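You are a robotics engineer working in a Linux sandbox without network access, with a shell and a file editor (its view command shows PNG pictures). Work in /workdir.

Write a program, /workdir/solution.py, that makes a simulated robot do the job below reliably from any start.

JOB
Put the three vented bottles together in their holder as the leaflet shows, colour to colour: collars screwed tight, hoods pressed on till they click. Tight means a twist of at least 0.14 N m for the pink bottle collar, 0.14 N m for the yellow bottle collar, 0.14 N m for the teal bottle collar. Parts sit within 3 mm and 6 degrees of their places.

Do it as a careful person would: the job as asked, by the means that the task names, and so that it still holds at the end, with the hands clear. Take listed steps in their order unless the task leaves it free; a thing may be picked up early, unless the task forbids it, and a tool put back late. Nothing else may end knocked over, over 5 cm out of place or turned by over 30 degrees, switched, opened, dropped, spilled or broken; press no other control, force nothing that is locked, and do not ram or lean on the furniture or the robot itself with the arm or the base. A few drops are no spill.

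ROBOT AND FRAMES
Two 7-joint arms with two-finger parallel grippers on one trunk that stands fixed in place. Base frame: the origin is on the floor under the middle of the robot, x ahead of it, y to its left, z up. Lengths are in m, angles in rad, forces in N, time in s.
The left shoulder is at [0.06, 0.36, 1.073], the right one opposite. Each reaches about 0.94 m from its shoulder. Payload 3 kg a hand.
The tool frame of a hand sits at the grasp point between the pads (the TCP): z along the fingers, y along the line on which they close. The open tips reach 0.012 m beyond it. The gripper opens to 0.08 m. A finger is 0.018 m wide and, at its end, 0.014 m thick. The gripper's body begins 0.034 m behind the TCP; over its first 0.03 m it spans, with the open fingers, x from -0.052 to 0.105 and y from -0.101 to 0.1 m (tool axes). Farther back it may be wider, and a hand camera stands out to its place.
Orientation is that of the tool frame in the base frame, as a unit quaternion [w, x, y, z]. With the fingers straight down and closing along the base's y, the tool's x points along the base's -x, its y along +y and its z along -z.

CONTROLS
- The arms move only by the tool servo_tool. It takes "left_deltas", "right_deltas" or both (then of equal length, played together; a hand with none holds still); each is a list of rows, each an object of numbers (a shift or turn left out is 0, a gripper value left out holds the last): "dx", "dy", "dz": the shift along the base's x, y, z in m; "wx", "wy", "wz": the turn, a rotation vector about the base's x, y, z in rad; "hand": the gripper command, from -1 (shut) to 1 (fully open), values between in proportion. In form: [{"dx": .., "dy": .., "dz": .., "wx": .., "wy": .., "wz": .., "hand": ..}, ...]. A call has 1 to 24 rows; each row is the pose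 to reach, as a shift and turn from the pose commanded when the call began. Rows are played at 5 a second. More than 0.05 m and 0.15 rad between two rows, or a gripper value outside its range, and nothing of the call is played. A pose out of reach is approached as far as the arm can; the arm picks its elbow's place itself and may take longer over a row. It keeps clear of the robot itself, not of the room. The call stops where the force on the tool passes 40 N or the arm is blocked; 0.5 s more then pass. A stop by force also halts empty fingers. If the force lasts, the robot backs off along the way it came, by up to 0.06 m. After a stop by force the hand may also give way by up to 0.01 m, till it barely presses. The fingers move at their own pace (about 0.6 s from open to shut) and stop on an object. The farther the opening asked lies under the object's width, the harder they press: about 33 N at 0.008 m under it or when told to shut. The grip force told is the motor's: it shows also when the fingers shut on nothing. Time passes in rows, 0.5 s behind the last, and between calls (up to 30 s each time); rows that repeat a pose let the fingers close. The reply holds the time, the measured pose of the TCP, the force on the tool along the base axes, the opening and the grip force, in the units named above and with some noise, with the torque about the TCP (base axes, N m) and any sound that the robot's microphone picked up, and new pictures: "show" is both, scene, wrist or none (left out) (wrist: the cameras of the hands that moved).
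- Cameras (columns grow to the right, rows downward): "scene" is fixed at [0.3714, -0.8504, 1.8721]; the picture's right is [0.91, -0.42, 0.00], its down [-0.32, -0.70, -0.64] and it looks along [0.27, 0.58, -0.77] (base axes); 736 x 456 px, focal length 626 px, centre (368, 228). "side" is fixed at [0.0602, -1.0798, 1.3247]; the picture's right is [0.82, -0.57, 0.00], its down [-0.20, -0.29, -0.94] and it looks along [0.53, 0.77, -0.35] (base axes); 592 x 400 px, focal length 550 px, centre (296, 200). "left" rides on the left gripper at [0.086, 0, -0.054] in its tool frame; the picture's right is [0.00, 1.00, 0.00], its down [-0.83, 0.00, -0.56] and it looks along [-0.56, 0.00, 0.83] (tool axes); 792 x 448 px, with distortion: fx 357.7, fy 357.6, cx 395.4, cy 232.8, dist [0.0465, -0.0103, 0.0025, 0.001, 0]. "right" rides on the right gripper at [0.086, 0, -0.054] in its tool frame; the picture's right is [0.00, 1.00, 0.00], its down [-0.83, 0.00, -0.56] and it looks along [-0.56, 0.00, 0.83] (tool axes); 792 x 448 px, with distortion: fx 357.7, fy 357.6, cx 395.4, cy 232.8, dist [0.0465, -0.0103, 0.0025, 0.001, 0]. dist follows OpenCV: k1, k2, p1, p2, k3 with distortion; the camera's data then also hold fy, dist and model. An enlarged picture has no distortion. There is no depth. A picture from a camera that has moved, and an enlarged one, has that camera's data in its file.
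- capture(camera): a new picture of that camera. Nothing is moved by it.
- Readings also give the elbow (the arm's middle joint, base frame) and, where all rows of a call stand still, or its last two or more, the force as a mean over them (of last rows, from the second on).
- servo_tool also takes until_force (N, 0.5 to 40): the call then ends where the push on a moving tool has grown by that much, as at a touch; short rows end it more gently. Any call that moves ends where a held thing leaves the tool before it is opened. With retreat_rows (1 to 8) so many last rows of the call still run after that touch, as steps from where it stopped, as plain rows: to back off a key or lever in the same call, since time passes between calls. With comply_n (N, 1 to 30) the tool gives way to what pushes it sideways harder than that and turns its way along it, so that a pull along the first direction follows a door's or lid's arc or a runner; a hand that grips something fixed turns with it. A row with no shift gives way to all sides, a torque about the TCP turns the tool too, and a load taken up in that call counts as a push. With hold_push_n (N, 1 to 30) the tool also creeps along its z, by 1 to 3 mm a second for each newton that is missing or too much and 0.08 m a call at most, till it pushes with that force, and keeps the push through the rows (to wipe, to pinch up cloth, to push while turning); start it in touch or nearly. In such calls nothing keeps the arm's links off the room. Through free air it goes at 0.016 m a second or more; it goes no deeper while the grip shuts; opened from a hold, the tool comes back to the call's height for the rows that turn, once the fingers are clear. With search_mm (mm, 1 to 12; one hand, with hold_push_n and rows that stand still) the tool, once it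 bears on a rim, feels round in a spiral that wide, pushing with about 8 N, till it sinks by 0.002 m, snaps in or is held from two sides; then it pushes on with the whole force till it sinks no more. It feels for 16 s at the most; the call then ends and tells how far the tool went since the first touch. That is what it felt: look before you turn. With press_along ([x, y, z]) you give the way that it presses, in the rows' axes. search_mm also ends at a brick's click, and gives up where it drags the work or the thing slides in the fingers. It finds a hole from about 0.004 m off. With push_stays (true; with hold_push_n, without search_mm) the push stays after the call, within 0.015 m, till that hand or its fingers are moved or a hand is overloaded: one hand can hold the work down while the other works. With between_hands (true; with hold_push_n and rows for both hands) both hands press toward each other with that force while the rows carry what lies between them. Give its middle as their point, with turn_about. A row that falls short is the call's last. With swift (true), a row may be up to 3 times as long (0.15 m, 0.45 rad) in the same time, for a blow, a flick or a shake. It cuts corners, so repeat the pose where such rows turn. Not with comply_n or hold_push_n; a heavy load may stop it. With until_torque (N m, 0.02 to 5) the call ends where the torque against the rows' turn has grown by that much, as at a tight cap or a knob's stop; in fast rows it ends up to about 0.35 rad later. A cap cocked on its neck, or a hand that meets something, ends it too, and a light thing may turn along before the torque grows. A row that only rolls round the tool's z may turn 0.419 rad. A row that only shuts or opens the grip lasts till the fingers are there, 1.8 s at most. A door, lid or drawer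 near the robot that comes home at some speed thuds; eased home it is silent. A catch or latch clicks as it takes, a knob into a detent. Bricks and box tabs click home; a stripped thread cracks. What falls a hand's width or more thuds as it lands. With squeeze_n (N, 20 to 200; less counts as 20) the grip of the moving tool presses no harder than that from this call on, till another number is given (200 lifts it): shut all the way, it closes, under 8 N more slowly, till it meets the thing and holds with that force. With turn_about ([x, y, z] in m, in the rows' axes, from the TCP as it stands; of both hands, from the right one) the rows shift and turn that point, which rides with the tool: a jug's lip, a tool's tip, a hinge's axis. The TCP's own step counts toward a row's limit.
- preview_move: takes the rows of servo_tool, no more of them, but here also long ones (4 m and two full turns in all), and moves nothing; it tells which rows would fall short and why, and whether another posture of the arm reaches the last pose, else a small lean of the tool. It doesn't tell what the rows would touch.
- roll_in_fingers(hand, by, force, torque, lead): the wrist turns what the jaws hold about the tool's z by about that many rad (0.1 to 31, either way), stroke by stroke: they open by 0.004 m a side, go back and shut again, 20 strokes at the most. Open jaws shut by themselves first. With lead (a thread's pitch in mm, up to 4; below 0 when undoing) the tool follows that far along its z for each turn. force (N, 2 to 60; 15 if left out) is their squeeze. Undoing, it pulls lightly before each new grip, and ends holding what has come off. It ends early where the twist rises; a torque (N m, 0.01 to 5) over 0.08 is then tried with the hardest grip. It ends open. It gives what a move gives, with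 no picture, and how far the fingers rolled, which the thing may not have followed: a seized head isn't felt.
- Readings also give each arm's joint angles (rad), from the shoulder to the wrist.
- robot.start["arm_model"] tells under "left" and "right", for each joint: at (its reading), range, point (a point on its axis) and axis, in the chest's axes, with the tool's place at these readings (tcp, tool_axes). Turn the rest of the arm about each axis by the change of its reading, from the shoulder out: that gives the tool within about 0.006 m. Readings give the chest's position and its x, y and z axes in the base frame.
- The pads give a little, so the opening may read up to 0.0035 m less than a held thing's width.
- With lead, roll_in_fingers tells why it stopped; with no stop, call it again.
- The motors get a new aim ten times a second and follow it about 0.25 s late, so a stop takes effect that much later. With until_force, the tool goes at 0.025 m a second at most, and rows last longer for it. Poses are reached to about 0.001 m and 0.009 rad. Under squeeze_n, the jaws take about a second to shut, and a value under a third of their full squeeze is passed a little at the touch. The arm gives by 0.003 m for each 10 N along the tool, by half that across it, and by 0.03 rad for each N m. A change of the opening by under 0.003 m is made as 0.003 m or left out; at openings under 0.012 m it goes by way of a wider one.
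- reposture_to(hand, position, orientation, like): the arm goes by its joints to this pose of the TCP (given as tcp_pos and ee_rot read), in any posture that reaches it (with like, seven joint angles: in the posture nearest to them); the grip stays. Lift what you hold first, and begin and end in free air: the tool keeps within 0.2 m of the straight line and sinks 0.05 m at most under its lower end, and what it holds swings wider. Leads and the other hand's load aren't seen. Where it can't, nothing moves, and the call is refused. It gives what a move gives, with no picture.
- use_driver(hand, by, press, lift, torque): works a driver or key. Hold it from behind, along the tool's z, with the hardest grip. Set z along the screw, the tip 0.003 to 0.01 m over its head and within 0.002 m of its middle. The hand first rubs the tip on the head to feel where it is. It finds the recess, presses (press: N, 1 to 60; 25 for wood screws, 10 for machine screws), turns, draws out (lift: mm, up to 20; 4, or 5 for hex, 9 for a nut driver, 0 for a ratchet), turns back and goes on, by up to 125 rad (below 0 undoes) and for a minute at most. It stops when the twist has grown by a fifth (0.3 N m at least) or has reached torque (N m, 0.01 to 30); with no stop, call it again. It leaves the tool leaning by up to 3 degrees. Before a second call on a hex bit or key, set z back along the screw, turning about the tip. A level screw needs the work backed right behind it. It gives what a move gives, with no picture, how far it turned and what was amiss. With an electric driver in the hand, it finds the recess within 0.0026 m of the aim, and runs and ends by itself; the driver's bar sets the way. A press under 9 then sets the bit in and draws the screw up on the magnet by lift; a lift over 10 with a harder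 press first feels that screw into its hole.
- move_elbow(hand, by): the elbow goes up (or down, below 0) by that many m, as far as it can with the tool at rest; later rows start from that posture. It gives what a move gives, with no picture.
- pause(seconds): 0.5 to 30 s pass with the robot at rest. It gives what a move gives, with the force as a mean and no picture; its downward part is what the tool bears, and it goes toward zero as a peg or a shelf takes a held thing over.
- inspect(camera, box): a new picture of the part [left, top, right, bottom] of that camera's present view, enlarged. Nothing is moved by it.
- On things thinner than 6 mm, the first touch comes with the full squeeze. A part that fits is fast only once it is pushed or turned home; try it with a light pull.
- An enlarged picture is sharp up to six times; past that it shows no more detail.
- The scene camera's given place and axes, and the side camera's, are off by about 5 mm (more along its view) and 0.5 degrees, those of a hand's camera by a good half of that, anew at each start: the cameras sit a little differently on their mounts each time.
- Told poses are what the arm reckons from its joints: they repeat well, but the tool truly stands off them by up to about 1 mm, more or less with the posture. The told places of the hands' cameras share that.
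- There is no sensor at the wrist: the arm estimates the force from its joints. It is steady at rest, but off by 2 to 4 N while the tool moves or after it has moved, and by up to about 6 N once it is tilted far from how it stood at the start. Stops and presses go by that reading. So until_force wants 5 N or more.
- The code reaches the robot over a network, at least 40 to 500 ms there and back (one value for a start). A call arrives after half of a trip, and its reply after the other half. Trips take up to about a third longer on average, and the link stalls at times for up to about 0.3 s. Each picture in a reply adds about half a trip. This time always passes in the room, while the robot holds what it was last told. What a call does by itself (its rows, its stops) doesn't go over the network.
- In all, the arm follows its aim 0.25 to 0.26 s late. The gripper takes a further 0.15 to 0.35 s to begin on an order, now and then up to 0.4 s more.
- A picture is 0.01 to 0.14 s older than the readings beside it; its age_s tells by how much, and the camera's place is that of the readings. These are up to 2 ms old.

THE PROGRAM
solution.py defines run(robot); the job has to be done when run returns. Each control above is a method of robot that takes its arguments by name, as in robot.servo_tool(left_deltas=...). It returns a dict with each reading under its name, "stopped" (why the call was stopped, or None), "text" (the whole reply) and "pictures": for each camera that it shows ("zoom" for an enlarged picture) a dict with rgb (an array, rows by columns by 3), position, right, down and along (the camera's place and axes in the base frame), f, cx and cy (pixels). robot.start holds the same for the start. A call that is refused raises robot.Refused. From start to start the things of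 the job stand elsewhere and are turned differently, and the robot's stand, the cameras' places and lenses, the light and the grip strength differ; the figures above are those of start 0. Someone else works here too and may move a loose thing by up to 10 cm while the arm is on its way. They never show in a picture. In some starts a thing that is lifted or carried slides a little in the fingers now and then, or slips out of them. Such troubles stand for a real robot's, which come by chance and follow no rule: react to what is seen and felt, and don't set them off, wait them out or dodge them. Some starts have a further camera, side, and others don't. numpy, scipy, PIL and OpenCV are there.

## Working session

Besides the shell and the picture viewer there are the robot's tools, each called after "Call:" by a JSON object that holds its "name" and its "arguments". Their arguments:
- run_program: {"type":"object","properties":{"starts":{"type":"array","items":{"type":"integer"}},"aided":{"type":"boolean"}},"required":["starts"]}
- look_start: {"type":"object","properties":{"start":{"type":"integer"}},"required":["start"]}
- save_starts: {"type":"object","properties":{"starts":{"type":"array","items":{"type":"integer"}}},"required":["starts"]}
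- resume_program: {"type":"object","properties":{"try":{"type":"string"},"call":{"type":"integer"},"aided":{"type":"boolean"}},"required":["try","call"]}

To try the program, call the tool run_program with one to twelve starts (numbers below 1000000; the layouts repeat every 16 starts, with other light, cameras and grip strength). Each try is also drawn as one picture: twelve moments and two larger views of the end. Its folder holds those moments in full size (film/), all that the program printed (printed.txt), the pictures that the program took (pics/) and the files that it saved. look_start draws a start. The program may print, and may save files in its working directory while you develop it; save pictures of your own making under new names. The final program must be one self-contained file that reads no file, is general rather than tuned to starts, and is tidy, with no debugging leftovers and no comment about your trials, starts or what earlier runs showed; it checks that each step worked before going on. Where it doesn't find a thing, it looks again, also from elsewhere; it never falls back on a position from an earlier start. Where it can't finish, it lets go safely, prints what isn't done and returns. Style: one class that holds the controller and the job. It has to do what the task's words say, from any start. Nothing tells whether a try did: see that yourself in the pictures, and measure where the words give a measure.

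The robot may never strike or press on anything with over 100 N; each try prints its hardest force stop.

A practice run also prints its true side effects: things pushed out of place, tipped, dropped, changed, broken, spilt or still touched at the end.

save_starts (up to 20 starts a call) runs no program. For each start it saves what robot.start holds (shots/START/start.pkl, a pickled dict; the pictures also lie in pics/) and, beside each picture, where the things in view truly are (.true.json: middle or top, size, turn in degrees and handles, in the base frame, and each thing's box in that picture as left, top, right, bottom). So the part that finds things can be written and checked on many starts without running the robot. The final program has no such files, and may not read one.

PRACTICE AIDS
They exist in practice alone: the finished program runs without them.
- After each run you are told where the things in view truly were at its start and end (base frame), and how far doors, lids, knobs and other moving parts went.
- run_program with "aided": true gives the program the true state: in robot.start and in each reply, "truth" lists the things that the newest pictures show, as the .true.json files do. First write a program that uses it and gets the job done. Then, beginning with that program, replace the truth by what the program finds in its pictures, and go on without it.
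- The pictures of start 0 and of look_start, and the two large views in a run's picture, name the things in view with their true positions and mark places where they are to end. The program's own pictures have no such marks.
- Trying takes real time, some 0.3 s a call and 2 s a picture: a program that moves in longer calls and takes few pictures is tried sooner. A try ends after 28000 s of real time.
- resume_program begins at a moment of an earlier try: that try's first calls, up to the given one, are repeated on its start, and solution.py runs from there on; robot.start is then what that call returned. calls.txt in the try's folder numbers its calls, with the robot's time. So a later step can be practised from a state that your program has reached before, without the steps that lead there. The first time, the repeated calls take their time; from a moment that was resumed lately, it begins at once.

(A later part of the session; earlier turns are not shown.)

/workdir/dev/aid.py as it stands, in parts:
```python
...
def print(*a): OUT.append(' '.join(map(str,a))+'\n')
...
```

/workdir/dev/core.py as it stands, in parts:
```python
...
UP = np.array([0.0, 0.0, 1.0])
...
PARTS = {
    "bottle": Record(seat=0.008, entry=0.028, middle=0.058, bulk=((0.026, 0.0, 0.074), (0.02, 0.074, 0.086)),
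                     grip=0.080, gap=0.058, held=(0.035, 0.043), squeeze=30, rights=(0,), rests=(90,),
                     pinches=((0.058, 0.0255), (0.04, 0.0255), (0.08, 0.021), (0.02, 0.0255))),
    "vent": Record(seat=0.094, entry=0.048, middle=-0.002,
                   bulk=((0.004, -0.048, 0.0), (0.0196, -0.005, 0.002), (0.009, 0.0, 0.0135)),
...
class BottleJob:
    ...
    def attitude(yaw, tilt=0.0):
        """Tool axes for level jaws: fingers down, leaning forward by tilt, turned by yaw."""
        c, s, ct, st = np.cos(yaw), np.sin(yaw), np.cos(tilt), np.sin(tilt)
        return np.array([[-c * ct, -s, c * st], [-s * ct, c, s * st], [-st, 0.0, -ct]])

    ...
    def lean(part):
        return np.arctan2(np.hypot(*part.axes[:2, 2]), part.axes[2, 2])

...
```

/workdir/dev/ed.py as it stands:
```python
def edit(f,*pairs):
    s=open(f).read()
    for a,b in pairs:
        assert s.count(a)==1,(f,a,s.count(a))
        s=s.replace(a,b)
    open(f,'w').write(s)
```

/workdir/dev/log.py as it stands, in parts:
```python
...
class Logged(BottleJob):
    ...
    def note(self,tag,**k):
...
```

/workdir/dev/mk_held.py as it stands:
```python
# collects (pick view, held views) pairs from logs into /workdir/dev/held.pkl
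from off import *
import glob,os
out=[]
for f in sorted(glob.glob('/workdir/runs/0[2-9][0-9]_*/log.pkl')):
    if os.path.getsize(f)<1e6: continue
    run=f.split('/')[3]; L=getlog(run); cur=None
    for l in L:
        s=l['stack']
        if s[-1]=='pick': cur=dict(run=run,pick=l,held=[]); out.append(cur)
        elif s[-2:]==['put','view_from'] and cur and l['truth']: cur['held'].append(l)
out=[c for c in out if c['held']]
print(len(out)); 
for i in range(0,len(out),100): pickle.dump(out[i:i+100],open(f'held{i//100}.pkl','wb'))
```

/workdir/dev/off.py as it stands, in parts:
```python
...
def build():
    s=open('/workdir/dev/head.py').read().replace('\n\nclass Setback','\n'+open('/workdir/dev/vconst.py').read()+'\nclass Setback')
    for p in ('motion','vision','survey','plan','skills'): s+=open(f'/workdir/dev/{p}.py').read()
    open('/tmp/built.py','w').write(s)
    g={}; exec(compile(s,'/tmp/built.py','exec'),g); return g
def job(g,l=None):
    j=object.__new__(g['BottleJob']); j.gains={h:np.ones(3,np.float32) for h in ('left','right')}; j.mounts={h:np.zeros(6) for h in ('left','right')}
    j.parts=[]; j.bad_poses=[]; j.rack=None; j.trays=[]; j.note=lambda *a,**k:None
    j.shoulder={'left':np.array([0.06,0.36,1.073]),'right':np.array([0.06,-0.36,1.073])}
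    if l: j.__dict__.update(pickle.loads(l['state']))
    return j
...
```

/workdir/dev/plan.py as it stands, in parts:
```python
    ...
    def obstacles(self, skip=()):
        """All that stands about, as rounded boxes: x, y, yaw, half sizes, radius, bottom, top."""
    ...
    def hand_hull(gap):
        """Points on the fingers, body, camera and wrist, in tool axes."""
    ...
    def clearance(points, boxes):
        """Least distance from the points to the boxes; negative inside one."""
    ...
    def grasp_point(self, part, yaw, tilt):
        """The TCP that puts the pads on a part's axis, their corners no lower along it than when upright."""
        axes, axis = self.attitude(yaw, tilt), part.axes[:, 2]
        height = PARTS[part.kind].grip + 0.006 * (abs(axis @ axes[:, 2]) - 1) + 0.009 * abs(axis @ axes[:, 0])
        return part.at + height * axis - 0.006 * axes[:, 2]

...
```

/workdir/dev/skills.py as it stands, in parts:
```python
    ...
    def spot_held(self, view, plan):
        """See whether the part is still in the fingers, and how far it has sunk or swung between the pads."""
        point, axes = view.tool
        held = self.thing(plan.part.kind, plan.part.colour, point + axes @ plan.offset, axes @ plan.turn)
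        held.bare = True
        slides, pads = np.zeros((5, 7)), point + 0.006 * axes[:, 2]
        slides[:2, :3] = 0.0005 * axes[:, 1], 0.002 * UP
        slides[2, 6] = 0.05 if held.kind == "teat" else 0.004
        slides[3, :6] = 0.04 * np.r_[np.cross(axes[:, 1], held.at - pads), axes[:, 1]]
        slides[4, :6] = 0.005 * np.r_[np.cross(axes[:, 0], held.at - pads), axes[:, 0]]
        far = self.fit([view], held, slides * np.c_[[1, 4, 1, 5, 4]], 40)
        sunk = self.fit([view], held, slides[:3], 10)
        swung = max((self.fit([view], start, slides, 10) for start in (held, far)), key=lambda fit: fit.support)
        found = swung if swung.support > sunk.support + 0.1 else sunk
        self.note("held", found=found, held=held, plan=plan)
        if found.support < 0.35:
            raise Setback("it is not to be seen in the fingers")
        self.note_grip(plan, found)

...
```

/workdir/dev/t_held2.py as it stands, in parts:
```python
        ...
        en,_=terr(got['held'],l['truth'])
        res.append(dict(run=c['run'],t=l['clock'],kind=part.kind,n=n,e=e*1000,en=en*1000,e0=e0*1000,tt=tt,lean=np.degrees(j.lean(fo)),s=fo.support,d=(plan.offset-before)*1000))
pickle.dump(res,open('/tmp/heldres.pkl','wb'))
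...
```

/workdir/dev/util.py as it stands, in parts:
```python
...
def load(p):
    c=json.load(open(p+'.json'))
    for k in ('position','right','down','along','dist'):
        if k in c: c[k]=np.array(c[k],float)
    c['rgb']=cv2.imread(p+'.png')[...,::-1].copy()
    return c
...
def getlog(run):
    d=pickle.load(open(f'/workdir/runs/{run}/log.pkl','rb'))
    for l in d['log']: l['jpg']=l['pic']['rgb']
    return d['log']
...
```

```bash
cd /workdir/runs; p(){ awk -F'[][]' -v a=$2 -v b=$3 '$2>=a && $2<=b' 031_start$1/out.txt | cut -c1-165; echo; }; p 31 240 345; for x in "31 550 590" "35 512 550" "37 506 545"; do p $x | grep -E "plan|SETB|pick"; done; p 34 565 590; grep -h wiggle -B1 031*/out.txt | cut -c1-100
```

```text
[241] seated d(0.0 -0.3 0.3) lean0.013 det1.00 s0.91/1.00 err(0.5 0.4 0.3) tt0
[241] plan None teat [ 0.526 -0.258  0.744] lean0.00 c0.0 right -> pink pick 0.02 0.00 put -0.01 0.00
[251] pick d(-1.2 0.2 0.0) lean0.002 det0.70 s0.88/0.63 err(2.2 0.3 -0.0) tt0 F[0.1, 0.2, -0.2] z0.7792 o0.0067 g23.0 
[256] held d(-0.0 0.3 2.4) lean0.013 det0.71 s0.74/0.66 err(1.4 0.3 -2.2) tt1
[260] lower short=0.0086 F[0.4, -1.0, 0.3] z0.8822 o0.0067 g22.4 TOUCH
[263] seated d(2.3 0.6 0.5) lean0.127 det1.00 s0.56/1.00 err(9.9 1.1 -4.6) tt22
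[263] SETBACK why=it did not stay as it was put
[271] seated d(3.1 0.2 0.9) lean0.236 det1.00 s0.51/1.00 err(7.4 -0.8 -4.6) tt22
[273] seated d(2.1 2.1 0.9) lean0.260 det1.00 s0.56/1.00 err(7.6 -2.2 -4.6) tt22
[282] guess d(3.3 0.5 66.5) lean0.369 det1.00 s0.88/1.00 err(-1.0 -0.9 0.4) tt22 at=[0.6471 0.1322 0.8425] like=0.8758
[282] plan None teat [ 0.697 -0.257  0.744] lean0.00 c0.0 right -> yellow pick -0.04 0.00 put -0.00 0.00
[298] pick d(-0.3 0.5 -0.0) lean0.001 det0.69 s0.86/0.64 err(1.7 0.2 0.0) tt0 F[1.7, -0.1, -0.9] z0.779 o0.0069 g28.5 
[303] held d(0.0 -0.1 1.4) lean0.004 det0.69 s0.67/0.66 err(0.9 -0.0 -0.4) tt0
[306] lower short=0.0081 F[2.7, -0.9, -0.8] z0.8805 o0.0094 g21.3 TOUCH
[309] seated d(0.3 -0.5 0.1) lean0.015 det1.00 s0.80/1.00 err(0.2 0.2 0.1) tt0
[309] plan None teat [0.647 0.132 0.843] lean0.37 c5.3 left -> pink pick 0.01 -0.15 put 0.13 -0.52
[325] pick d(-0.6 0.0 -0.1) lean0.369 det1.00 s0.88/0.53 err(-0.2 -0.8 -0.4) tt23 F[-1.2, 2.1, -0.7] z0.8787 o0.0094 g20.2 
[329] held d(-0.0 -0.1 0.0) lean0.004 det1.01 s0.99/0.52 err(-0.3 -0.9 0.3) tt3
[333] lower short=-0.0005 F[-1.1, 2.4, 0.0] z0.8733 o0.0097 g22.1 TOUCH
[336] seated d(0.0 -0.3 0.5) lean0.091 det1.00 s0.49/1.00 err(-2.3 -1.1 0.4) tt0
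[336] SETBACK why=it did not stay as it was put
[338] seated d(-0.4 -0.2 0.2) lean0.007 det1.00 s0.91/1.00 err(-1.6 -0.7 0.2) tt0
[338] plan teal collar [ 0.611 -0.336  0.744] lean0.00 c0.5 right -> teal pick 1.14 0.00 put -0.01 0.00

[550] plan pink collar [ 0.696 -0.336  0.744] lean0.00 c5.5 right -> pink pick -0.66 0.44 put -0.01 0.44
[564] SETBACK why=stopped in row 9 (right hand): the force on the tool changed by as much as was asked; the 
[573] plan pink collar [ 0.694 -0.339  0.744] lean0.00 c5.7 right -> pink pick 0.93 0.44 put -0.01 0.44
[584] pick d(0.3 -0.3 -0.1) lean0.001 det1.00 s0.59/0.78 err(-0.1 -0.8 -0.2) tt0 F[0.3, -1.4, -1.6] z0.7623 o0.0504 g26.4 
[512] plan pink collar [ 0.766 -0.265  0.744] lean0.00 c6.8 right -> pink pick -0.67 0.44 put 0.70 0.44
[526] SETBACK why=stopped in row 8 (right hand): the force on the tool changed by as much as was asked; the 
[535] plan pink collar [ 0.764 -0.268  0.744] lean0.00 c6.8 right -> pink pick 0.93 0.44 put 0.70 0.44
[546] pick d(0.6 0.6 -0.3) lean0.000 det1.00 s0.57/0.75 err(-1.0 -0.8 -0.2) tt0 F[-0.5, 0.7, 2.7] z0.7622 o0.0503 g26.8 
[506] plan pink collar [ 0.625 -0.335  0.744] lean0.00 c5.7 right -> pink pick -0.66 0.44 put -0.04 0.44
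[520] SETBACK why=stopped in row 8 (right hand): the force on the tool changed by as much as was asked; the 
[529] plan pink collar [ 0.622 -0.341  0.744] lean0.00 c4.8 right -> pink pick 2.23 0.26 put -0.04 0.26
[542] pick d(0.6 -0.5 -0.2) lean0.000 det0.97 s0.26/0.80 err(0.2 0.1 -0.2) tt0 F[-2.4, -1.1, 0.8] z0.7622 o0.05 g27.9 
[576] pick d(0.3 -0.6 0.2) lean0.000 det1.01 s0.95/0.41 err(0.0 0.7 -0.2) tt0 F[-0.1, 0.8, -0.3] z0.7628 o0.0494 g29.9 
[582] held d(2.4 0.2 0.1) lean0.158 det1.01 s0.80/0.53 err(-0.8 0.6 1.3) tt1
[584] again miss=[-0.0036 -0.0022  0.0302]
[585] again miss=[-0.0036 -0.0029  0.0197]
[585] SETBACK why=the arm fell short
[589] regroup

[416] lower short=0.0073 F[-0.7, 0.5, 0.5] z0.8547 o0.0503 g26.5 TOUCH
[420] wiggle short=-0.0005 F[-2.4, -0.2, 5.4] z0.8469 o0.0503 g27.1 
--
[469] lower short=0.0099 F[0.1, 0.2, -0.7] z0.8554 o0.0494 g29.7 TOUCH
[473] wiggle short=0.0013 F[-3.2, -2.2, 5.8] z0.8468 o0.0494 g30.0 
[476] wiggle short=0.0014 F[-1.9, -0.7, 6.5] z0.8469 o0.0494 g29.6 
--
[636] lower short=0.0033 F[0.7, 1.5, 0.1] z0.849 o0.0494 g29.2 TOUCH
[640] wiggle short=-0.0003 F[0.3, 1.8, 4.4] z0.8454 o0.0494 g30.3 
--
[306] lower short=0.003 F[0.6, -0.1, 1.8] z0.8496 o0.0496 g27.4 TOUCH
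[310] wiggle short=-0.001 F[-0.6, 1.0, 4.2] z0.8456 o0.0496 g27.0 
--
[556] lower short=0.005 F[-0.3, 0.0, 2.1] z0.8518 o0.0503 g26.7 TOUCH
[560] wiggle short=0.001 F[-0.8, -0.5, 4.6] z0.8478 o0.0503 g27.0 
--
[414] lower short=0.0062 F[-0.3, -1.4, -1.5] z0.8515 o0.0504 g28.6 TOUCH
[417] wiggle short=-0.0007 F[-1.5, -0.5, 4.4] z0.8446 o0.0504 g28.3 
```

```bash
cd /workdir/dev; cat > t_rim.py <<'EOF'
from off import *
import glob,re,os
g=build(); UP=g['UP']; PARTS=g['PARTS']
for d in sorted(glob.glob('../runs/022_*')+glob.glob('../runs/031_*')):
    run=os.path.basename(d); L=getlog(run); out=open(d+'/out.txt').read()
    for i,l in enumerate(L):
        if l['stack'][-2:]!=['pick','view_from'] or L[i-1]['stack'][-2:]!=['pick','view_from']: continue
        j=job(g,l); p,ax=l['pose']; tip=p+0.04*ax[:,2]
        part=min((q for q in j.parts if not q.well),key=lambda q:np.linalg.norm(q.at+PARTS[q.kind].grip*UP-tip))
        if part.kind!='collar' or part.colour!='pink' or part.at[2]<0.742: continue
        tr=[t for k in range(i,-1,-1) for t in L[k]['truth'] or [] if 'teat tray' in t['name']][:1]
        yaw=np.arctan2(-ax[0,1],ax[1,1]); tilt=np.arctan2(-ax[2,0],-ax[2,2]); pt=j.grasp_point(part,yaw,tilt)
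        hull=j.hand_hull(0.062)@j.attitude(yaw,tilt).T+pt; B=j.obstacles([part]); rim=B[np.isclose(B[:,7],0.754)]
        tc=[t for t in l['truth'] if 'pink bottle collar' in t['name']][0]
        touched=L[i+1]['stack'][-1]!='pick'
        rel=(part.at-j.trays[0].at)@j.trays[0].axes
        print(run,'yaw %.2f tilt %.2f room %.1f rim %.1f'%(yaw,tilt,1000*j.clearance(hull,B),1000*j.clearance(hull,rim)),'collar in tray',(rel[:2]*1000).round(1),'true',((np.array(tc['centre'])-tr[0]['centre'])[:2]*1000).round() if tr else None,tr[0]['size'] if tr else '','TOUCH' if touched else '')
EOF
python3 t_rim.py
```

```text
022_start22 yaw -0.92 tilt -0.00 room 1.8 rim 1.8 collar in tray [ 84.1 -76.7] true None  
022_start23 yaw -0.66 tilt 0.44 room 1.6 rim 1.6 collar in tray [ 85.9 -78. ] true None  
022_start24 yaw -0.63 tilt 0.44 room 1.6 rim 1.6 collar in tray [ 85.4 -77.2] true None  
022_start25 yaw -0.66 tilt 0.43 room 1.5 rim 1.5 collar in tray [ 85.5 -77.2] true None  
022_start26 yaw -0.66 tilt 0.43 room 1.6 rim 1.6 collar in tray [ 85.5 -76.4] true None  
022_start3 yaw -0.67 tilt 0.43 room 1.6 rim 1.6 collar in tray [ 85.5 -78.4] true None  
031_start30 yaw -0.61 tilt 0.43 room 1.1 rim 1.1 collar in tray [ 85.7 -78.4] true None  
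031_start31 yaw -0.66 tilt 0.44 room 1.6 rim 1.6 collar in tray [ 85.2 -78.2] true None  TOUCH
031_start31 yaw 0.93 tilt 0.43 room 1.6 rim 1.6 collar in tray [ 88.4 -76.4] true None  
031_start32 yaw 1.03 tilt 0.53 room 1.4 rim 3.0 collar in tray [ 85. -78.] true None  
031_start33 yaw -0.58 tilt 0.44 room 1.7 rim 1.7 collar in tray [ 83.5 -76.6] true None  
031_start34 yaw 2.09 tilt -0.52 room 3.0 rim 3.0 collar in tray [ 85.6 -77.5] true None  
031_start35 yaw -0.67 tilt 0.43 room 1.5 rim 1.5 collar in tray [ 85.2 -76.7] true None  TOUCH
031_start35 yaw 0.93 tilt 0.44 room 1.6 rim 1.6 collar in tray [ 85.3 -77.7] true None  
031_start36 yaw -0.68 tilt 0.43 room 1.6 rim 1.6 collar in tray [ 85.3 -77.4] true None  TOUCH
031_start36 yaw 0.91 tilt 0.44 room 1.6 rim 1.6 collar in tray [ 84.7 -77.6] true None  
031_start37 yaw -0.66 tilt 0.44 room 1.6 rim 1.6 collar in tray [ 85.8 -78.5] true None  TOUCH
031_start37 yaw 2.23 tilt 0.26 room 0.9 rim 0.9 collar in tray [ 86.6 -77.1] true None  
```

```bash
cd /workdir/dev; python3 mk_held.py; cat > /tmp/p.py <<'EOF'
from ed import edit
edit('skills.py',('''        found = swung if swung.support > sunk.support + 0.1 else sunk
''','''        found = swung if swung.support > sunk.support + 0.1 else sunk
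        self.note("hyp", sunk=sunk, swung=swung)
'''))
edit('t_held2.py',("res.append(dict(run=c['run'],","res.append(dict(a=got['sunk'].support,b=got['swung'].support,bl=np.degrees(j.lean(got['swung'])),seen=got['sunk'].seen,run=c['run'],"))
EOF
cp /tmp/p.py p_tmp.py; python3 p_tmp.py; rm p_tmp.py; python3 t_held2.py; python3 - <<'EOF'
import pickle
r=pickle.load(open('/tmp/heldres.pkl','rb'))
print(len(r))
for x in r:
    if x['tt']>2 or (x['b']>x['a']+0.1 and x['bl']>2.5): print(x['run'],round(x['t']),x['kind'],x['n'],'true',x['tt'],'swung %.0f  s %.2f -> %.2f seen %.2f'%(x['bl'],x['a'],x['b'],x['seen']))
EOF
sed -i '/self.note("hyp"/d' skills.py; cat t_plan.py
```

```text
350
bottle 68 level rms 1.36 max 3.1 (prior 1.45 3.2)| z rms 0.55 max 1.3 | lean rms 0.4 max 1.4 | min s 0.80
vent 67 level rms 1.73 max 4.3 (prior 1.79 4.3)| z rms 0.78 max 1.7 | lean rms 0.5 max 1.1 | min s 0.60
teat 75 level rms 1.33 max 3.0 (prior 1.38 2.9)| z rms 1.05 max 2.7 | lean rms 1.3 max 5.1 | min s 0.47
collar 75 level rms 1.54 max 3.3 (prior 1.56 3.3)| z rms 0.66 max 2.0 | lean rms 1.7 max 8.2 | min s 0.57
hood 65 level rms 1.29 max 2.9 (prior 1.37 2.7)| z rms 0.76 max 2.0 | lean rms 1.5 max 11.6 | min s 0.49
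364
020_start20 277 teat 0 true 0 swung 5  s 0.55 -> 0.66 seen 0.70
020_start20 706 collar 0 true 0 swung 3  s 0.85 -> 0.99 seen 0.49
020_start20 867 collar 0 true 0 swung 3  s 0.86 -> 0.98 seen 0.50
020_start22 639 hood 0 true 12 swung 0  s 0.38 -> 0.49 seen 0.56
020_start22 645 hood 1 true 12 swung 6  s 0.48 -> 0.53 seen 0.60
020_start22 651 hood 2 true 9 swung 6  s 0.25 -> 0.52 seen 0.55
020_start22 658 hood 3 true 6 swung 5  s 0.51 -> 0.68 seen 0.56
020_start26 275 teat 0 true 9 swung 7  s 0.17 -> 0.99 seen 0.62
022_start22 414 collar 1 true 3 swung 8  s 0.71 -> 0.52 seen 0.44
022_start22 421 collar 2 true 8 swung 8  s 0.58 -> 0.90 seen 0.39
022_start22 427 collar 3 true 9 swung 9  s 0.90 -> 0.89 seen 0.57
022_start23 480 collar 1 true 3 swung 2  s 0.39 -> 0.79 seen 0.76
022_start25 274 teat 0 true 0 swung 4  s 0.68 -> 0.85 seen 0.66
022_start25 305 collar 1 true 3 swung 3  s 0.60 -> 0.97 seen 0.75
022_start25 534 collar 1 true 4 swung 4  s 0.34 -> 0.66 seen 0.78
022_start26 408 collar 1 true 5 swung 2  s 0.25 -> 0.61 seen 0.73
022_start26 416 collar 2 true 5 swung 2  s 0.57 -> 0.57 seen 0.68
022_start3 768 collar 0 true 1 swung 3  s 0.42 -> 0.84 seen 0.76
023_start1 584 teat 0 true 0 swung 4  s 0.73 -> 0.83 seen 0.66
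023_start1 759 collar 0 true 0 swung 8  s 0.37 -> 0.76 seen 0.44
023_start1 767 collar 1 true 8 swung 0  s 0.65 -> 0.74 seen 0.55
023_start3 1155 collar 1 true 0 swung 3  s 0.64 -> 0.86 seen 0.76
031_start30 485 collar 0 true 1 swung 4  s 0.32 -> 0.67 seen 0.63
031_start31 329 teat 0 true 3 swung 0  s 0.99 -> 1.00 seen 0.52
031_start31 457 collar 0 true 0 swung 3  s 0.50 -> 0.84 seen 0.62
031_start32 293 teat 0 true 0 swung 4  s 0.69 -> 0.82 seen 0.66
031_start33 296 teat 0 true 0 swung 4  s 0.69 -> 0.87 seen 0.65
031_start34 582 collar 0 true 1 swung 9  s 0.35 -> 0.81 seen 0.42
031_start35 301 collar 0 true 0 swung 3  s 0.72 -> 0.84 seen 0.46
031_start37 286 teat 0 true 0 swung 4  s 0.66 -> 0.78 seen 0.67
from drops import *
g=build(); T=g['TABLE']; UP=g['UP']; rng=np.random.default_rng(1)
for run in ('020_start27','020_start26'):
    l=[l for l in getlog(run) if 'pick' in l['stack']][0]; j=job(g,l); print(run,j.holder.round(2))
    for p in j.parts: p.astray=False
    for p in j.parts: p.astray=p.kind=='vent'
    teat=[p for p in j.parts if p.kind=='teat'][0]; keep=teat.at.copy()
    for depth in (0.0,0.01,0.018,0.024,0.028,0.032):
        teat.at=j.rack.at+j.rack.axes@(0.04,0.028-depth,0.004); t0=time.time()
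        try: q=j.plan_draw(teat); print(' draw',depth,'c%.1f yaw%.2f tilt%.0f h%.3f d%.3f'%(q.cost,q.yaw,np.degrees(q.tilt),q.height,q.depth),(q.way*1e3).round(),'%.1fs'%(time.time()-t0))
        except g['Setback']: print(' draw',depth,'none','%.1fs'%(time.time()-t0))
    teat.at=keep
    for kind,lean in (('bottle',90),('vent',137),('vent',180),('teat',118),('collar',180),('collar',87),('hood',180),('hood',140),('hood',122)):
        p=[p for p in j.parts if p.kind==kind][1]; keep=p.at.copy(),p.axes; out=[]; t0=time.time()
        for h in (0,1.6,3.1,4.7)[:1 if lean==180 else 4]:
            L=np.radians(lean); ax=np.array([np.cos(h)*np.sin(L),np.sin(h)*np.sin(L),np.cos(L)]); p.axes=j.frame(ax)
            p.at=keep[0]+(np.array([0,0.07,0]) if kind=='vent' else 0); p.at=p.at-0.04*ax*(kind=='bottle'); p.at[2]+=j.ground(p.at)-j.body(p)[:,2].min()
            try: q=j.plan_righting(p); out.append(('' if q.part is p else 'N!')+'c%.0f t%.0f>%d,t%.0f'%(q.cost,np.degrees(q.tilt),q.release.degrees,np.degrees(q.release.tilt)))
            except g['Setback']: out.append('none')
        p.at,p.axes=keep; print(' ',kind,lean,' | '.join(out),'%.1fs'%(time.time()-t0))
```

```bash
cd /workdir/dev; ls; wc -l head.py vconst.py motion.py vision.py survey.py plan.py skills.py; cat head.py vconst.py
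```

```text
aid.py
base.py
build.sh
colstat.py
colstat2.py
core.py
drops.py
ed.py
exp1.py
final.py
head.py
held0.pkl
held1.pkl
held2.pkl
held3.pkl
log.py
mk_held.py
mkresume.py
motion.py
movers.py
moves.py
off.py
old
plan.py
rep.py
rep.sh
show.py
skills.py
survey.py
t_aim.py
t_any.py
t_cal.py
t_chan.py
t_cone.py
t_d.py
t_draw.py
t_draw2.py
t_draw3.py
t_find.py
t_h.py
t_h2.py
t_h3.py
t_h4.py
t_held.py
t_held2.py
t_plan.py
t_prof.py
t_prof2.py
t_rim.py
t_seat.py
t_slides.py
t_v.py
util.py
v1
vconst.py
vision.py
x_draw.py
x_drop.py
x_inject.py
x_prev.py
x_probe.py
x_save.py
x_search.py
   94 head.py
   32 vconst.py
  167 motion.py
  318 vision.py
  320 survey.py
  288 plan.py
  391 skills.py
 1610 total
"""Assemble three vented bottles in their holder, in the order of the leaflet."""
from contextlib import suppress
from functools import cache
from itertools import islice, permutations, product
from types import SimpleNamespace as Record

import cv2
import numpy as np
from scipy.optimize import least_squares
from scipy.spatial.transform import Rotation

HANDS = ("left", "right")
SIDE = {"left": 1.0, "right": -1.0}
COLOURS = ("pink", "yellow", "teal")
STEPS = ("bottle", "vent", "teat", "collar", "hood")
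LAID_ON = ("vent", "teat")
UP = np.array([0.0, 0.0, 1.0])

# The arm: shoulder to wrist at full stretch, and the wrist's offsets from the TCP.
ARM_LENGTH, WRIST_BACK, WRIST_ASIDE = 0.719, 0.207, 0.088
# Turn of the hand from the line shoulder-TCP that the last joint allows with a margin.
YAW_RANGE = {"left": (-3.3, 1.6), "right": (-1.6, 3.3)}
TILTS = np.radians([0, 5, 10, -10, 15, 20, -20, 25, 30, -30, 35, 40, -40, 45, -45, 50, -50, 55, -55, 60, -60])
# A hand's camera in tool axes, and the direction in which it sees best past the fingers.
CAMERA_AT, CAMERA_AIM = np.array([0.086, 0.0, -0.054]), np.array([-0.47, 0.0, 0.883])

# Furniture of the job; heights count from the table top.
TABLE = 0.74
HOLDER_SIZE, HOLDER_TOP = (0.105, 0.275), 0.036
WELL_PITCH, WELL_BACK, DOT_FRONT = 0.09, 0.012, 0.035
TRAYS = ((("vent", "teat", "collar"), (0.268, 0.238)), (("bottle", "hood"), (0.268, 0.198)))
TRAY_FLOOR, TRAY_RIM = 0.004, 0.014
RACK_SIZE, RACK_TOP, RACK_PLATE, RACK_PITCH = (0.25, 0.056), 0.057, 0.004, 0.085
LEAFLET_BACK, LEAFLET_WIDTH = 0.14, 0.46
TRAVEL = 0.195

# Each part is round; its origin is the middle of the face that it stands on.
# seat: height of the origin in the holder; entry: way down over what is there already;
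# middle: height of its coloured patch; bulk: stacked cylinders (radius, bottom, top);
# grip: height of the pads' contact; gap: jaw opening to approach with;
# held: openings that mean it is in the jaws; pinches: other places to take it (height, radius);
# rights: leans, in degrees, from which it settles upright; rests: leans at which it can lie.
PARTS = {
    "bottle": Record(seat=0.008, entry=0.028, middle=0.058, bulk=((0.026, 0.0, 0.074), (0.02, 0.074, 0.086)),
                     grip=0.080, gap=0.058, held=(0.035, 0.043), squeeze=30, rights=(0,), rests=(90,),
                     pinches=((0.058, 0.0255), (0.04, 0.0255), (0.08, 0.021), (0.02, 0.0255))),
    "vent": Record(seat=0.094, entry=0.048, middle=-0.002,
                   bulk=((0.004, -0.048, 0.0), (0.0196, -0.005, 0.002), (0.009, 0.0, 0.0135)),
                   grip=0.011, gap=0.034, held=(0.014, 0.021), squeeze=25, rights=(), rests=(72, 90, 137),
                   pinches=((-0.018, 0.006), (-0.03, 0.006), (0.012, 0.01), (-0.042, 0.006))),
    "teat": Record(seat=0.096, entry=0.014, middle=0.011,
                   bulk=((0.0195, 0.0, 0.003), (0.016, 0.0, 0.018), (0.006, 0.0, 0.034)),
                   grip=0.029, gap=0.028, held=(0.003, 0.013), squeeze=20, rights=(0, 10, 20, 30, 40), rests=(118,),
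                   pinches=((0.031, 0.008), (0.027, 0.011), (0.023, 0.014), (0.018, 0.016), (0.012, 0.018),
                            (0.004, 0.0195))),
    "collar": Record(seat=0.089, entry=0.041, middle=0.0105, bulk=((0.0255, 0.0, 0.021),),
                     grip=0.010, gap=0.062, held=(0.046, 0.054), squeeze=30, rights=(0, 10, 20, 30, 40), rests=(87,),
                     pinches=((0.009, 0.0255), (0.014, 0.0255), (0.005, 0.0255))),
    "hood": Record(seat=0.1025, entry=0.028, middle=0.016, bulk=((0.025, 0.0, 0.036),),
                   grip=0.012, gap=0.063, held=(0.043, 0.053), squeeze=20, rights=(0, 10, 20, 30, 38), rests=(122,),
                   pinches=((0.009, 0.025), (0.016, 0.025))),
}
# How far a collar runs down its thread, in m and in rad.
COLLAR_TRAVEL, COLLAR_TURN = 0.004, 9.2
# How often the job turns to one part before it gives that part up.
TRIES = 24
# The cost of a plan that can't be carried out.
NO_WAY = 1e3


class Setback(Exception):
    """A step did not work out as expected; the job looks again and retries."""


class BottleJob:
    """The robot's controller and the job."""

    def __init__(self, robot):
        self.robot = robot
        self.readings = dict(robot.start)
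        self.aim = {hand: self.pose(hand) for hand in HANDS}
        self.shoulder = {hand: np.array(robot.start["arm_model"][hand]["point"][0])
                         + robot.start["chest position"] for hand in HANDS}
        self.gains = {hand: np.ones(3, np.float32) for hand in HANDS}
        self.mounts = {hand: np.zeros(6) for hand in HANDS}
        self.clicked = self.fell = False
        self.busy, self.load = HANDS[0], None
        self.bad_poses = []
        self.holder = self.layout = None
        self.slots = {}
        self.trays = []
        self.rack = None
        self.parts = []

# Colours, once a picture is balanced on the table top: soft boxes of hue, saturation and
# least brightness. The boxes for GLARE catch what strong light has washed out.
TABLE_TINT = np.array([0.86, 1.0, 0.865])
LIT, GLARE, ANY_HUE = (15, 35), (215, 230), (-2, -1, 400, 401)
CREAM = ((24, 32, 58, 72), (0.08, 0.14, 0.34, 0.41), LIT)
TINTS = {
    "pink": [((305, 320, 356, 365), (0.14, 0.26, 0.7, 0.8), LIT), ((290, 305, 356, 365), (0.06, 0.12, 1, 2), GLARE)],
    "yellow": [((33, 38, 60, 68), (0.57, 0.65, 1, 2), LIT), ((40.5, 43, 60, 68), (0.33, 0.45, 1, 2), LIT),
               ((40, 43, 62, 70), (0.22, 0.28, 1, 2), GLARE)],
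    "teal": [((155, 167, 184, 191), (0.22, 0.34, 1, 2), LIT)],
    "blue": [((184, 194, 224, 232), (0.16, 0.3, 1, 2), LIT), ((174, 180, 224, 232), (0.05, 0.11, 0.3, 0.36), GLARE)],
    "cream": [CREAM],
    "pale": [CREAM, (ANY_HUE, (-2, -1, 0.14, 0.2), GLARE)],
    "table": [((72, 88, 145, 160), (0.06, 0.1, 0.24, 0.3), LIT)],
    "glass": [(ANY_HUE, (-2, -1, 0.09, 0.13), (70, 100))],
}
# Outlines of the round parts as convex pieces, each a list of (radius, height).
PROFILES = {
    "dot": [[(0.010, 0.0)]],
    "bottle": [[(0.023, 0.0), (0.025, 0.003), (0.0253, 0.066), (0.021, 0.074)], [(0.02, 0.074), (0.02, 0.086)]],
    "vent": [[(0.0196, 0.0), (0.0196, 0.0018)], [(0.0087, 0.0018), (0.0087, 0.0128)]],
    "tube": [[(0.0037, -0.048), (0.0037, 0.0)], [(0.0155, -0.0055), (0.0155, 0.0)]],
    "teat": [[(0.0195, 0.0), (0.0195, 0.002)],
             [(0.016, 0.002), (0.016, 0.009), (0.0137, 0.015), (0.0088, 0.020)],
             [(0.0055, 0.020), (0.0055, 0.0306), (0.002, 0.033)]],
    "collar": [[(0.0252, 0.0), (0.0254, 0.015), (0.0245, 0.016)], [(0.0215, 0.016), (0.0215, 0.0207)]],
    "hood": [[(0.0247, 0.0), (0.0249, 0.019), (0.0239, 0.025), (0.022, 0.030), (0.015, 0.034), (0.008, 0.036)]],
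}
BAND = [(0.0257, 0.0518), (0.0257, 0.065)]

# The open ends of hollow parts: radius, height and the way along the axis that they face.
MOUTHS = {"collar": ((0.016, 0.0207, 1), (0.0203, 0.0, -1)), "hood": ((0.0224, 0.0, -1),)}
```

```bash
cd /workdir/dev; cat motion.py
```

```text
    # ------------------------------------------------------------------ motion

    @staticmethod
    def attitude(yaw, tilt=0.0):
        """Tool axes for level jaws: fingers down, leaning forward by tilt, turned by yaw."""
        c, s, ct, st = np.cos(yaw), np.sin(yaw), np.cos(tilt), np.sin(tilt)
        return np.array([[-c * ct, -s, c * st], [-s * ct, c, s * st], [-st, 0.0, -ct]])

    def pose(self, hand):
        w, x, y, z = self.readings[hand + "_ee_rot"]
        return np.array(self.readings[hand + "_tcp_pos"]), Rotation.from_quat([x, y, z, w]).as_matrix()

    def opening(self, hand):
        return self.readings[hand + "_opening"]

    def bearing(self, hand, point):
        return np.arctan2(point[1] - self.shoulder[hand][1], point[0] - self.shoulder[hand][0])

    def unwind(self, hand, point, yaw):
        """The same yaw, counted so that it lies in the last joint's range."""
        middle = self.bearing(hand, point) + np.mean(YAW_RANGE[hand])
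        return middle + (yaw - middle + np.pi) % (2 * np.pi) - np.pi

    def angles(self, hand):
        """Yaw and tilt of the commanded pose."""
        point, axes = self.aim[hand]
        return self.unwind(hand, point, np.arctan2(-axes[0, 1], axes[1, 1])), np.arctan2(-axes[2, 0], -axes[2, 2])

    def rows(self, hand, poses):
        """Poses as shifts and turns from the commanded pose; a turn may grow past half a circle."""
        (point, axes), rows, last = self.aim[hand], [], np.zeros(3)
        for place, turned in poses:
            turn = Rotation.from_matrix(turned @ axes.T).as_rotvec()
            if np.linalg.norm(turn - last) > np.pi:
                turn *= 1 - 2 * np.pi / np.linalg.norm(turn)
            rows.append(dict(zip(("dx", "dy", "dz", "wx", "wy", "wz"), np.r_[place - point, turn].tolist())))
            last = turn
        return rows

    def servo(self, hand, poses, gap=None, **options):
        """Play one call through the given poses and keep track of the commanded pose."""
        rows = self.rows(hand, poses)
        if gap is not None:
            rows = [dict(row, hand=gap / 0.04 - 1) for row in rows]
        try:
            reply = self.robot.servo_tool(**{hand + "_deltas": rows}, **options)
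        except self.robot.Refused as refusal:
            raise Setback(str(refusal)) from refusal
        self.readings.update(reply)
        self.clicked |= "snap" in reply["text"]
        measured, asked = self.pose(hand), poses[-1]
        miss = measured[0] - asked[0]
        twist = Rotation.from_matrix(measured[1] @ asked[1].T).as_rotvec()
        if reply["stopped"] or "hold_push_n" in options or np.linalg.norm(np.r_[miss, twist / 8]) > 0.004:
            self.aim[hand] = measured
        else:
            self.aim[hand] = asked[0] + 0.3 * miss, Rotation.from_rotvec(0.3 * twist).as_matrix() @ asked[1]
        return reply

    def way(self, hand, goals, step, swing):
        """Poses at even steps along straight lines through goals (point, yaw, tilt)."""
        point, axes = self.aim[hand]
        here, poses = np.r_[point, self.angles(hand), np.arcsin(axes[2, 1])], []
        for point, yaw, tilt in goals:
            there = np.r_[point, yaw, tilt, 0.0]
            count = int(max(np.linalg.norm((there - here)[:3]) / step, np.abs(there - here)[3:].sum() / swing)) + 1
            for x, y, z, turn, lean, roll in np.linspace(here, there, count + 1)[1:]:
                rolled = Rotation.from_rotvec(roll * np.array([np.cos(turn), np.sin(turn), 0.0])).as_matrix()
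                poses.append((np.array([x, y, z]), rolled @ self.attitude(turn, lean)))
            here = there
        return poses

    def is_at(self, hand, point, axes, within):
        there, turned = self.pose(hand)
        return max(np.linalg.norm(there - point), Rotation.from_matrix(turned.T @ axes).magnitude() / 16) < within

    def move(self, hand, *goals, gap=None, step=0.04, **options):
        """Go through goals as far as the arm follows; returns why the robot stopped it, if it did."""
        poses = self.way(hand, goals, step, 0.14)
        while poses:
            batch, poses = poses[:22], poses[22:]
            stopped = self.servo(hand, batch, gap, **options)["stopped"]
            if stopped or not self.is_at(hand, *batch[-1], 0.009):
                return stopped
        return None

    def arrive(self, hand, *goals, **options):
        """Move through goals; a last one that is blocked or out of reach is noted as a bad pose."""
        point, wanted = goals[-1][0], self.attitude(*goals[-1][1:])
        for way in (goals, goals[-1:]):
            stopped = self.move(hand, *way, **options)
            if stopped:
                break
            if self.is_at(hand, point, wanted, 0.004):
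                return
            self.note("again", miss=self.pose(hand)[0] - point)
        self.bad_poses.append((hand, point, wanted))
        raise Setback(stopped or "the arm fell short")

    def shift(self, hand, by, **options):
        return self.move(hand, (self.aim[hand][0] + by, *self.angles(hand)), **options)

    @staticmethod
    def route(start, end):
        """The goals that lead from one goal to another: up to the travel height, across and down."""
        (origin, yaw0, tilt0), (point, yaw, tilt), goals = start, end, []
        height = TABLE + TRAVEL + 0.07 * max(abs(tilt) - 0.3, abs(tilt0) - 0.3, 0)
        if np.linalg.norm((point - origin)[:2]) > 0.02 or abs(yaw - yaw0) + abs(tilt - tilt0) > 0.1:
            if origin[2] < height - 0.01:
                goals.append((np.r_[origin[:2], height], yaw0, tilt0))
            if point[2] < height - 0.01:
                goals.append((np.r_[point[:2], height], yaw, tilt))
        return goals + [end]

    def travel(self, hand, point, yaw, tilt, gap=None):
        """Go to a pose over the top of everything; an arm that sticks on the way starts afresh."""
        for afresh in (False, True):
            if afresh:
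                self.regroup(hand)
            stopped = self.move(hand, *self.route((self.aim[hand][0], *self.angles(hand)), (point, yaw, tilt)), gap=gap)
            if stopped:
                raise Setback(stopped)
            if self.is_at(hand, point, self.attitude(yaw, tilt), 0.02):
                break

    def check_way(self, hand, *stops):
        """Clear the way and ask the robot whether the arm gets to each planned pose; if not, note it as bad."""
        self.take_turn(hand)
        goals = [(self.aim[hand][0], *self.angles(hand))]
        for stop in stops:
            goals += self.route(goals[-1], (stop.point, stop.yaw, stop.tilt))
            pose = hand, stop.point, self.attitude(stop.yaw, stop.tilt)
            rows = {hand + "_deltas": self.rows(hand, self.way(hand, goals[1:], 0.5, 0.8))}
            with suppress(self.robot.Refused):
                if not self.failures(*pose) and "fall short" in self.robot.preview_move(**rows)["text"]:
                    self.bad_poses += 4 * [pose]
                    raise Setback("it is out of reach that way")

    def failures(self, hand, point, axes):
        return sum(hand == other and np.linalg.norm(point - there) < 0.03 and np.trace(axes.T @ turned) > 2.9
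                   for other, there, turned in self.bad_poses)

    def jaws(self, hand, gap, **options):
        return self.servo(hand, [self.aim[hand]], gap, **options)

    def rest_place(self, hand):
        return np.r_[self.shoulder[hand][:2] + [0.36, 0.08 * SIDE[hand]], TABLE + 0.3]

    def regroup(self, hand):
        """Rise, and let the robot bring the arm to its rest place in a posture like its first."""
        self.note("regroup")
        self.shift(hand, max(TABLE + 0.3 - self.aim[hand][0][2], 0) * UP)
        with suppress(self.robot.Refused):
            self.readings.update(self.robot.reposture_to(hand=hand, position=self.rest_place(hand).tolist(),
                                                         orientation=[0, 0, 1, 0],
                                                         like=self.robot.start[hand + "_joint angles"]))
            self.aim[hand] = self.pose(hand)

    def park(self, hand):
        """Take the hand out of the other's way."""
        if np.linalg.norm(self.aim[hand][0] - self.rest_place(hand)) > 0.03:
            self.travel(hand, self.rest_place(hand), 0.0, 0.0)

    def take_turn(self, hand):
        self.busy = hand
        self.park(HANDS[1 - HANDS.index(hand)])
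```

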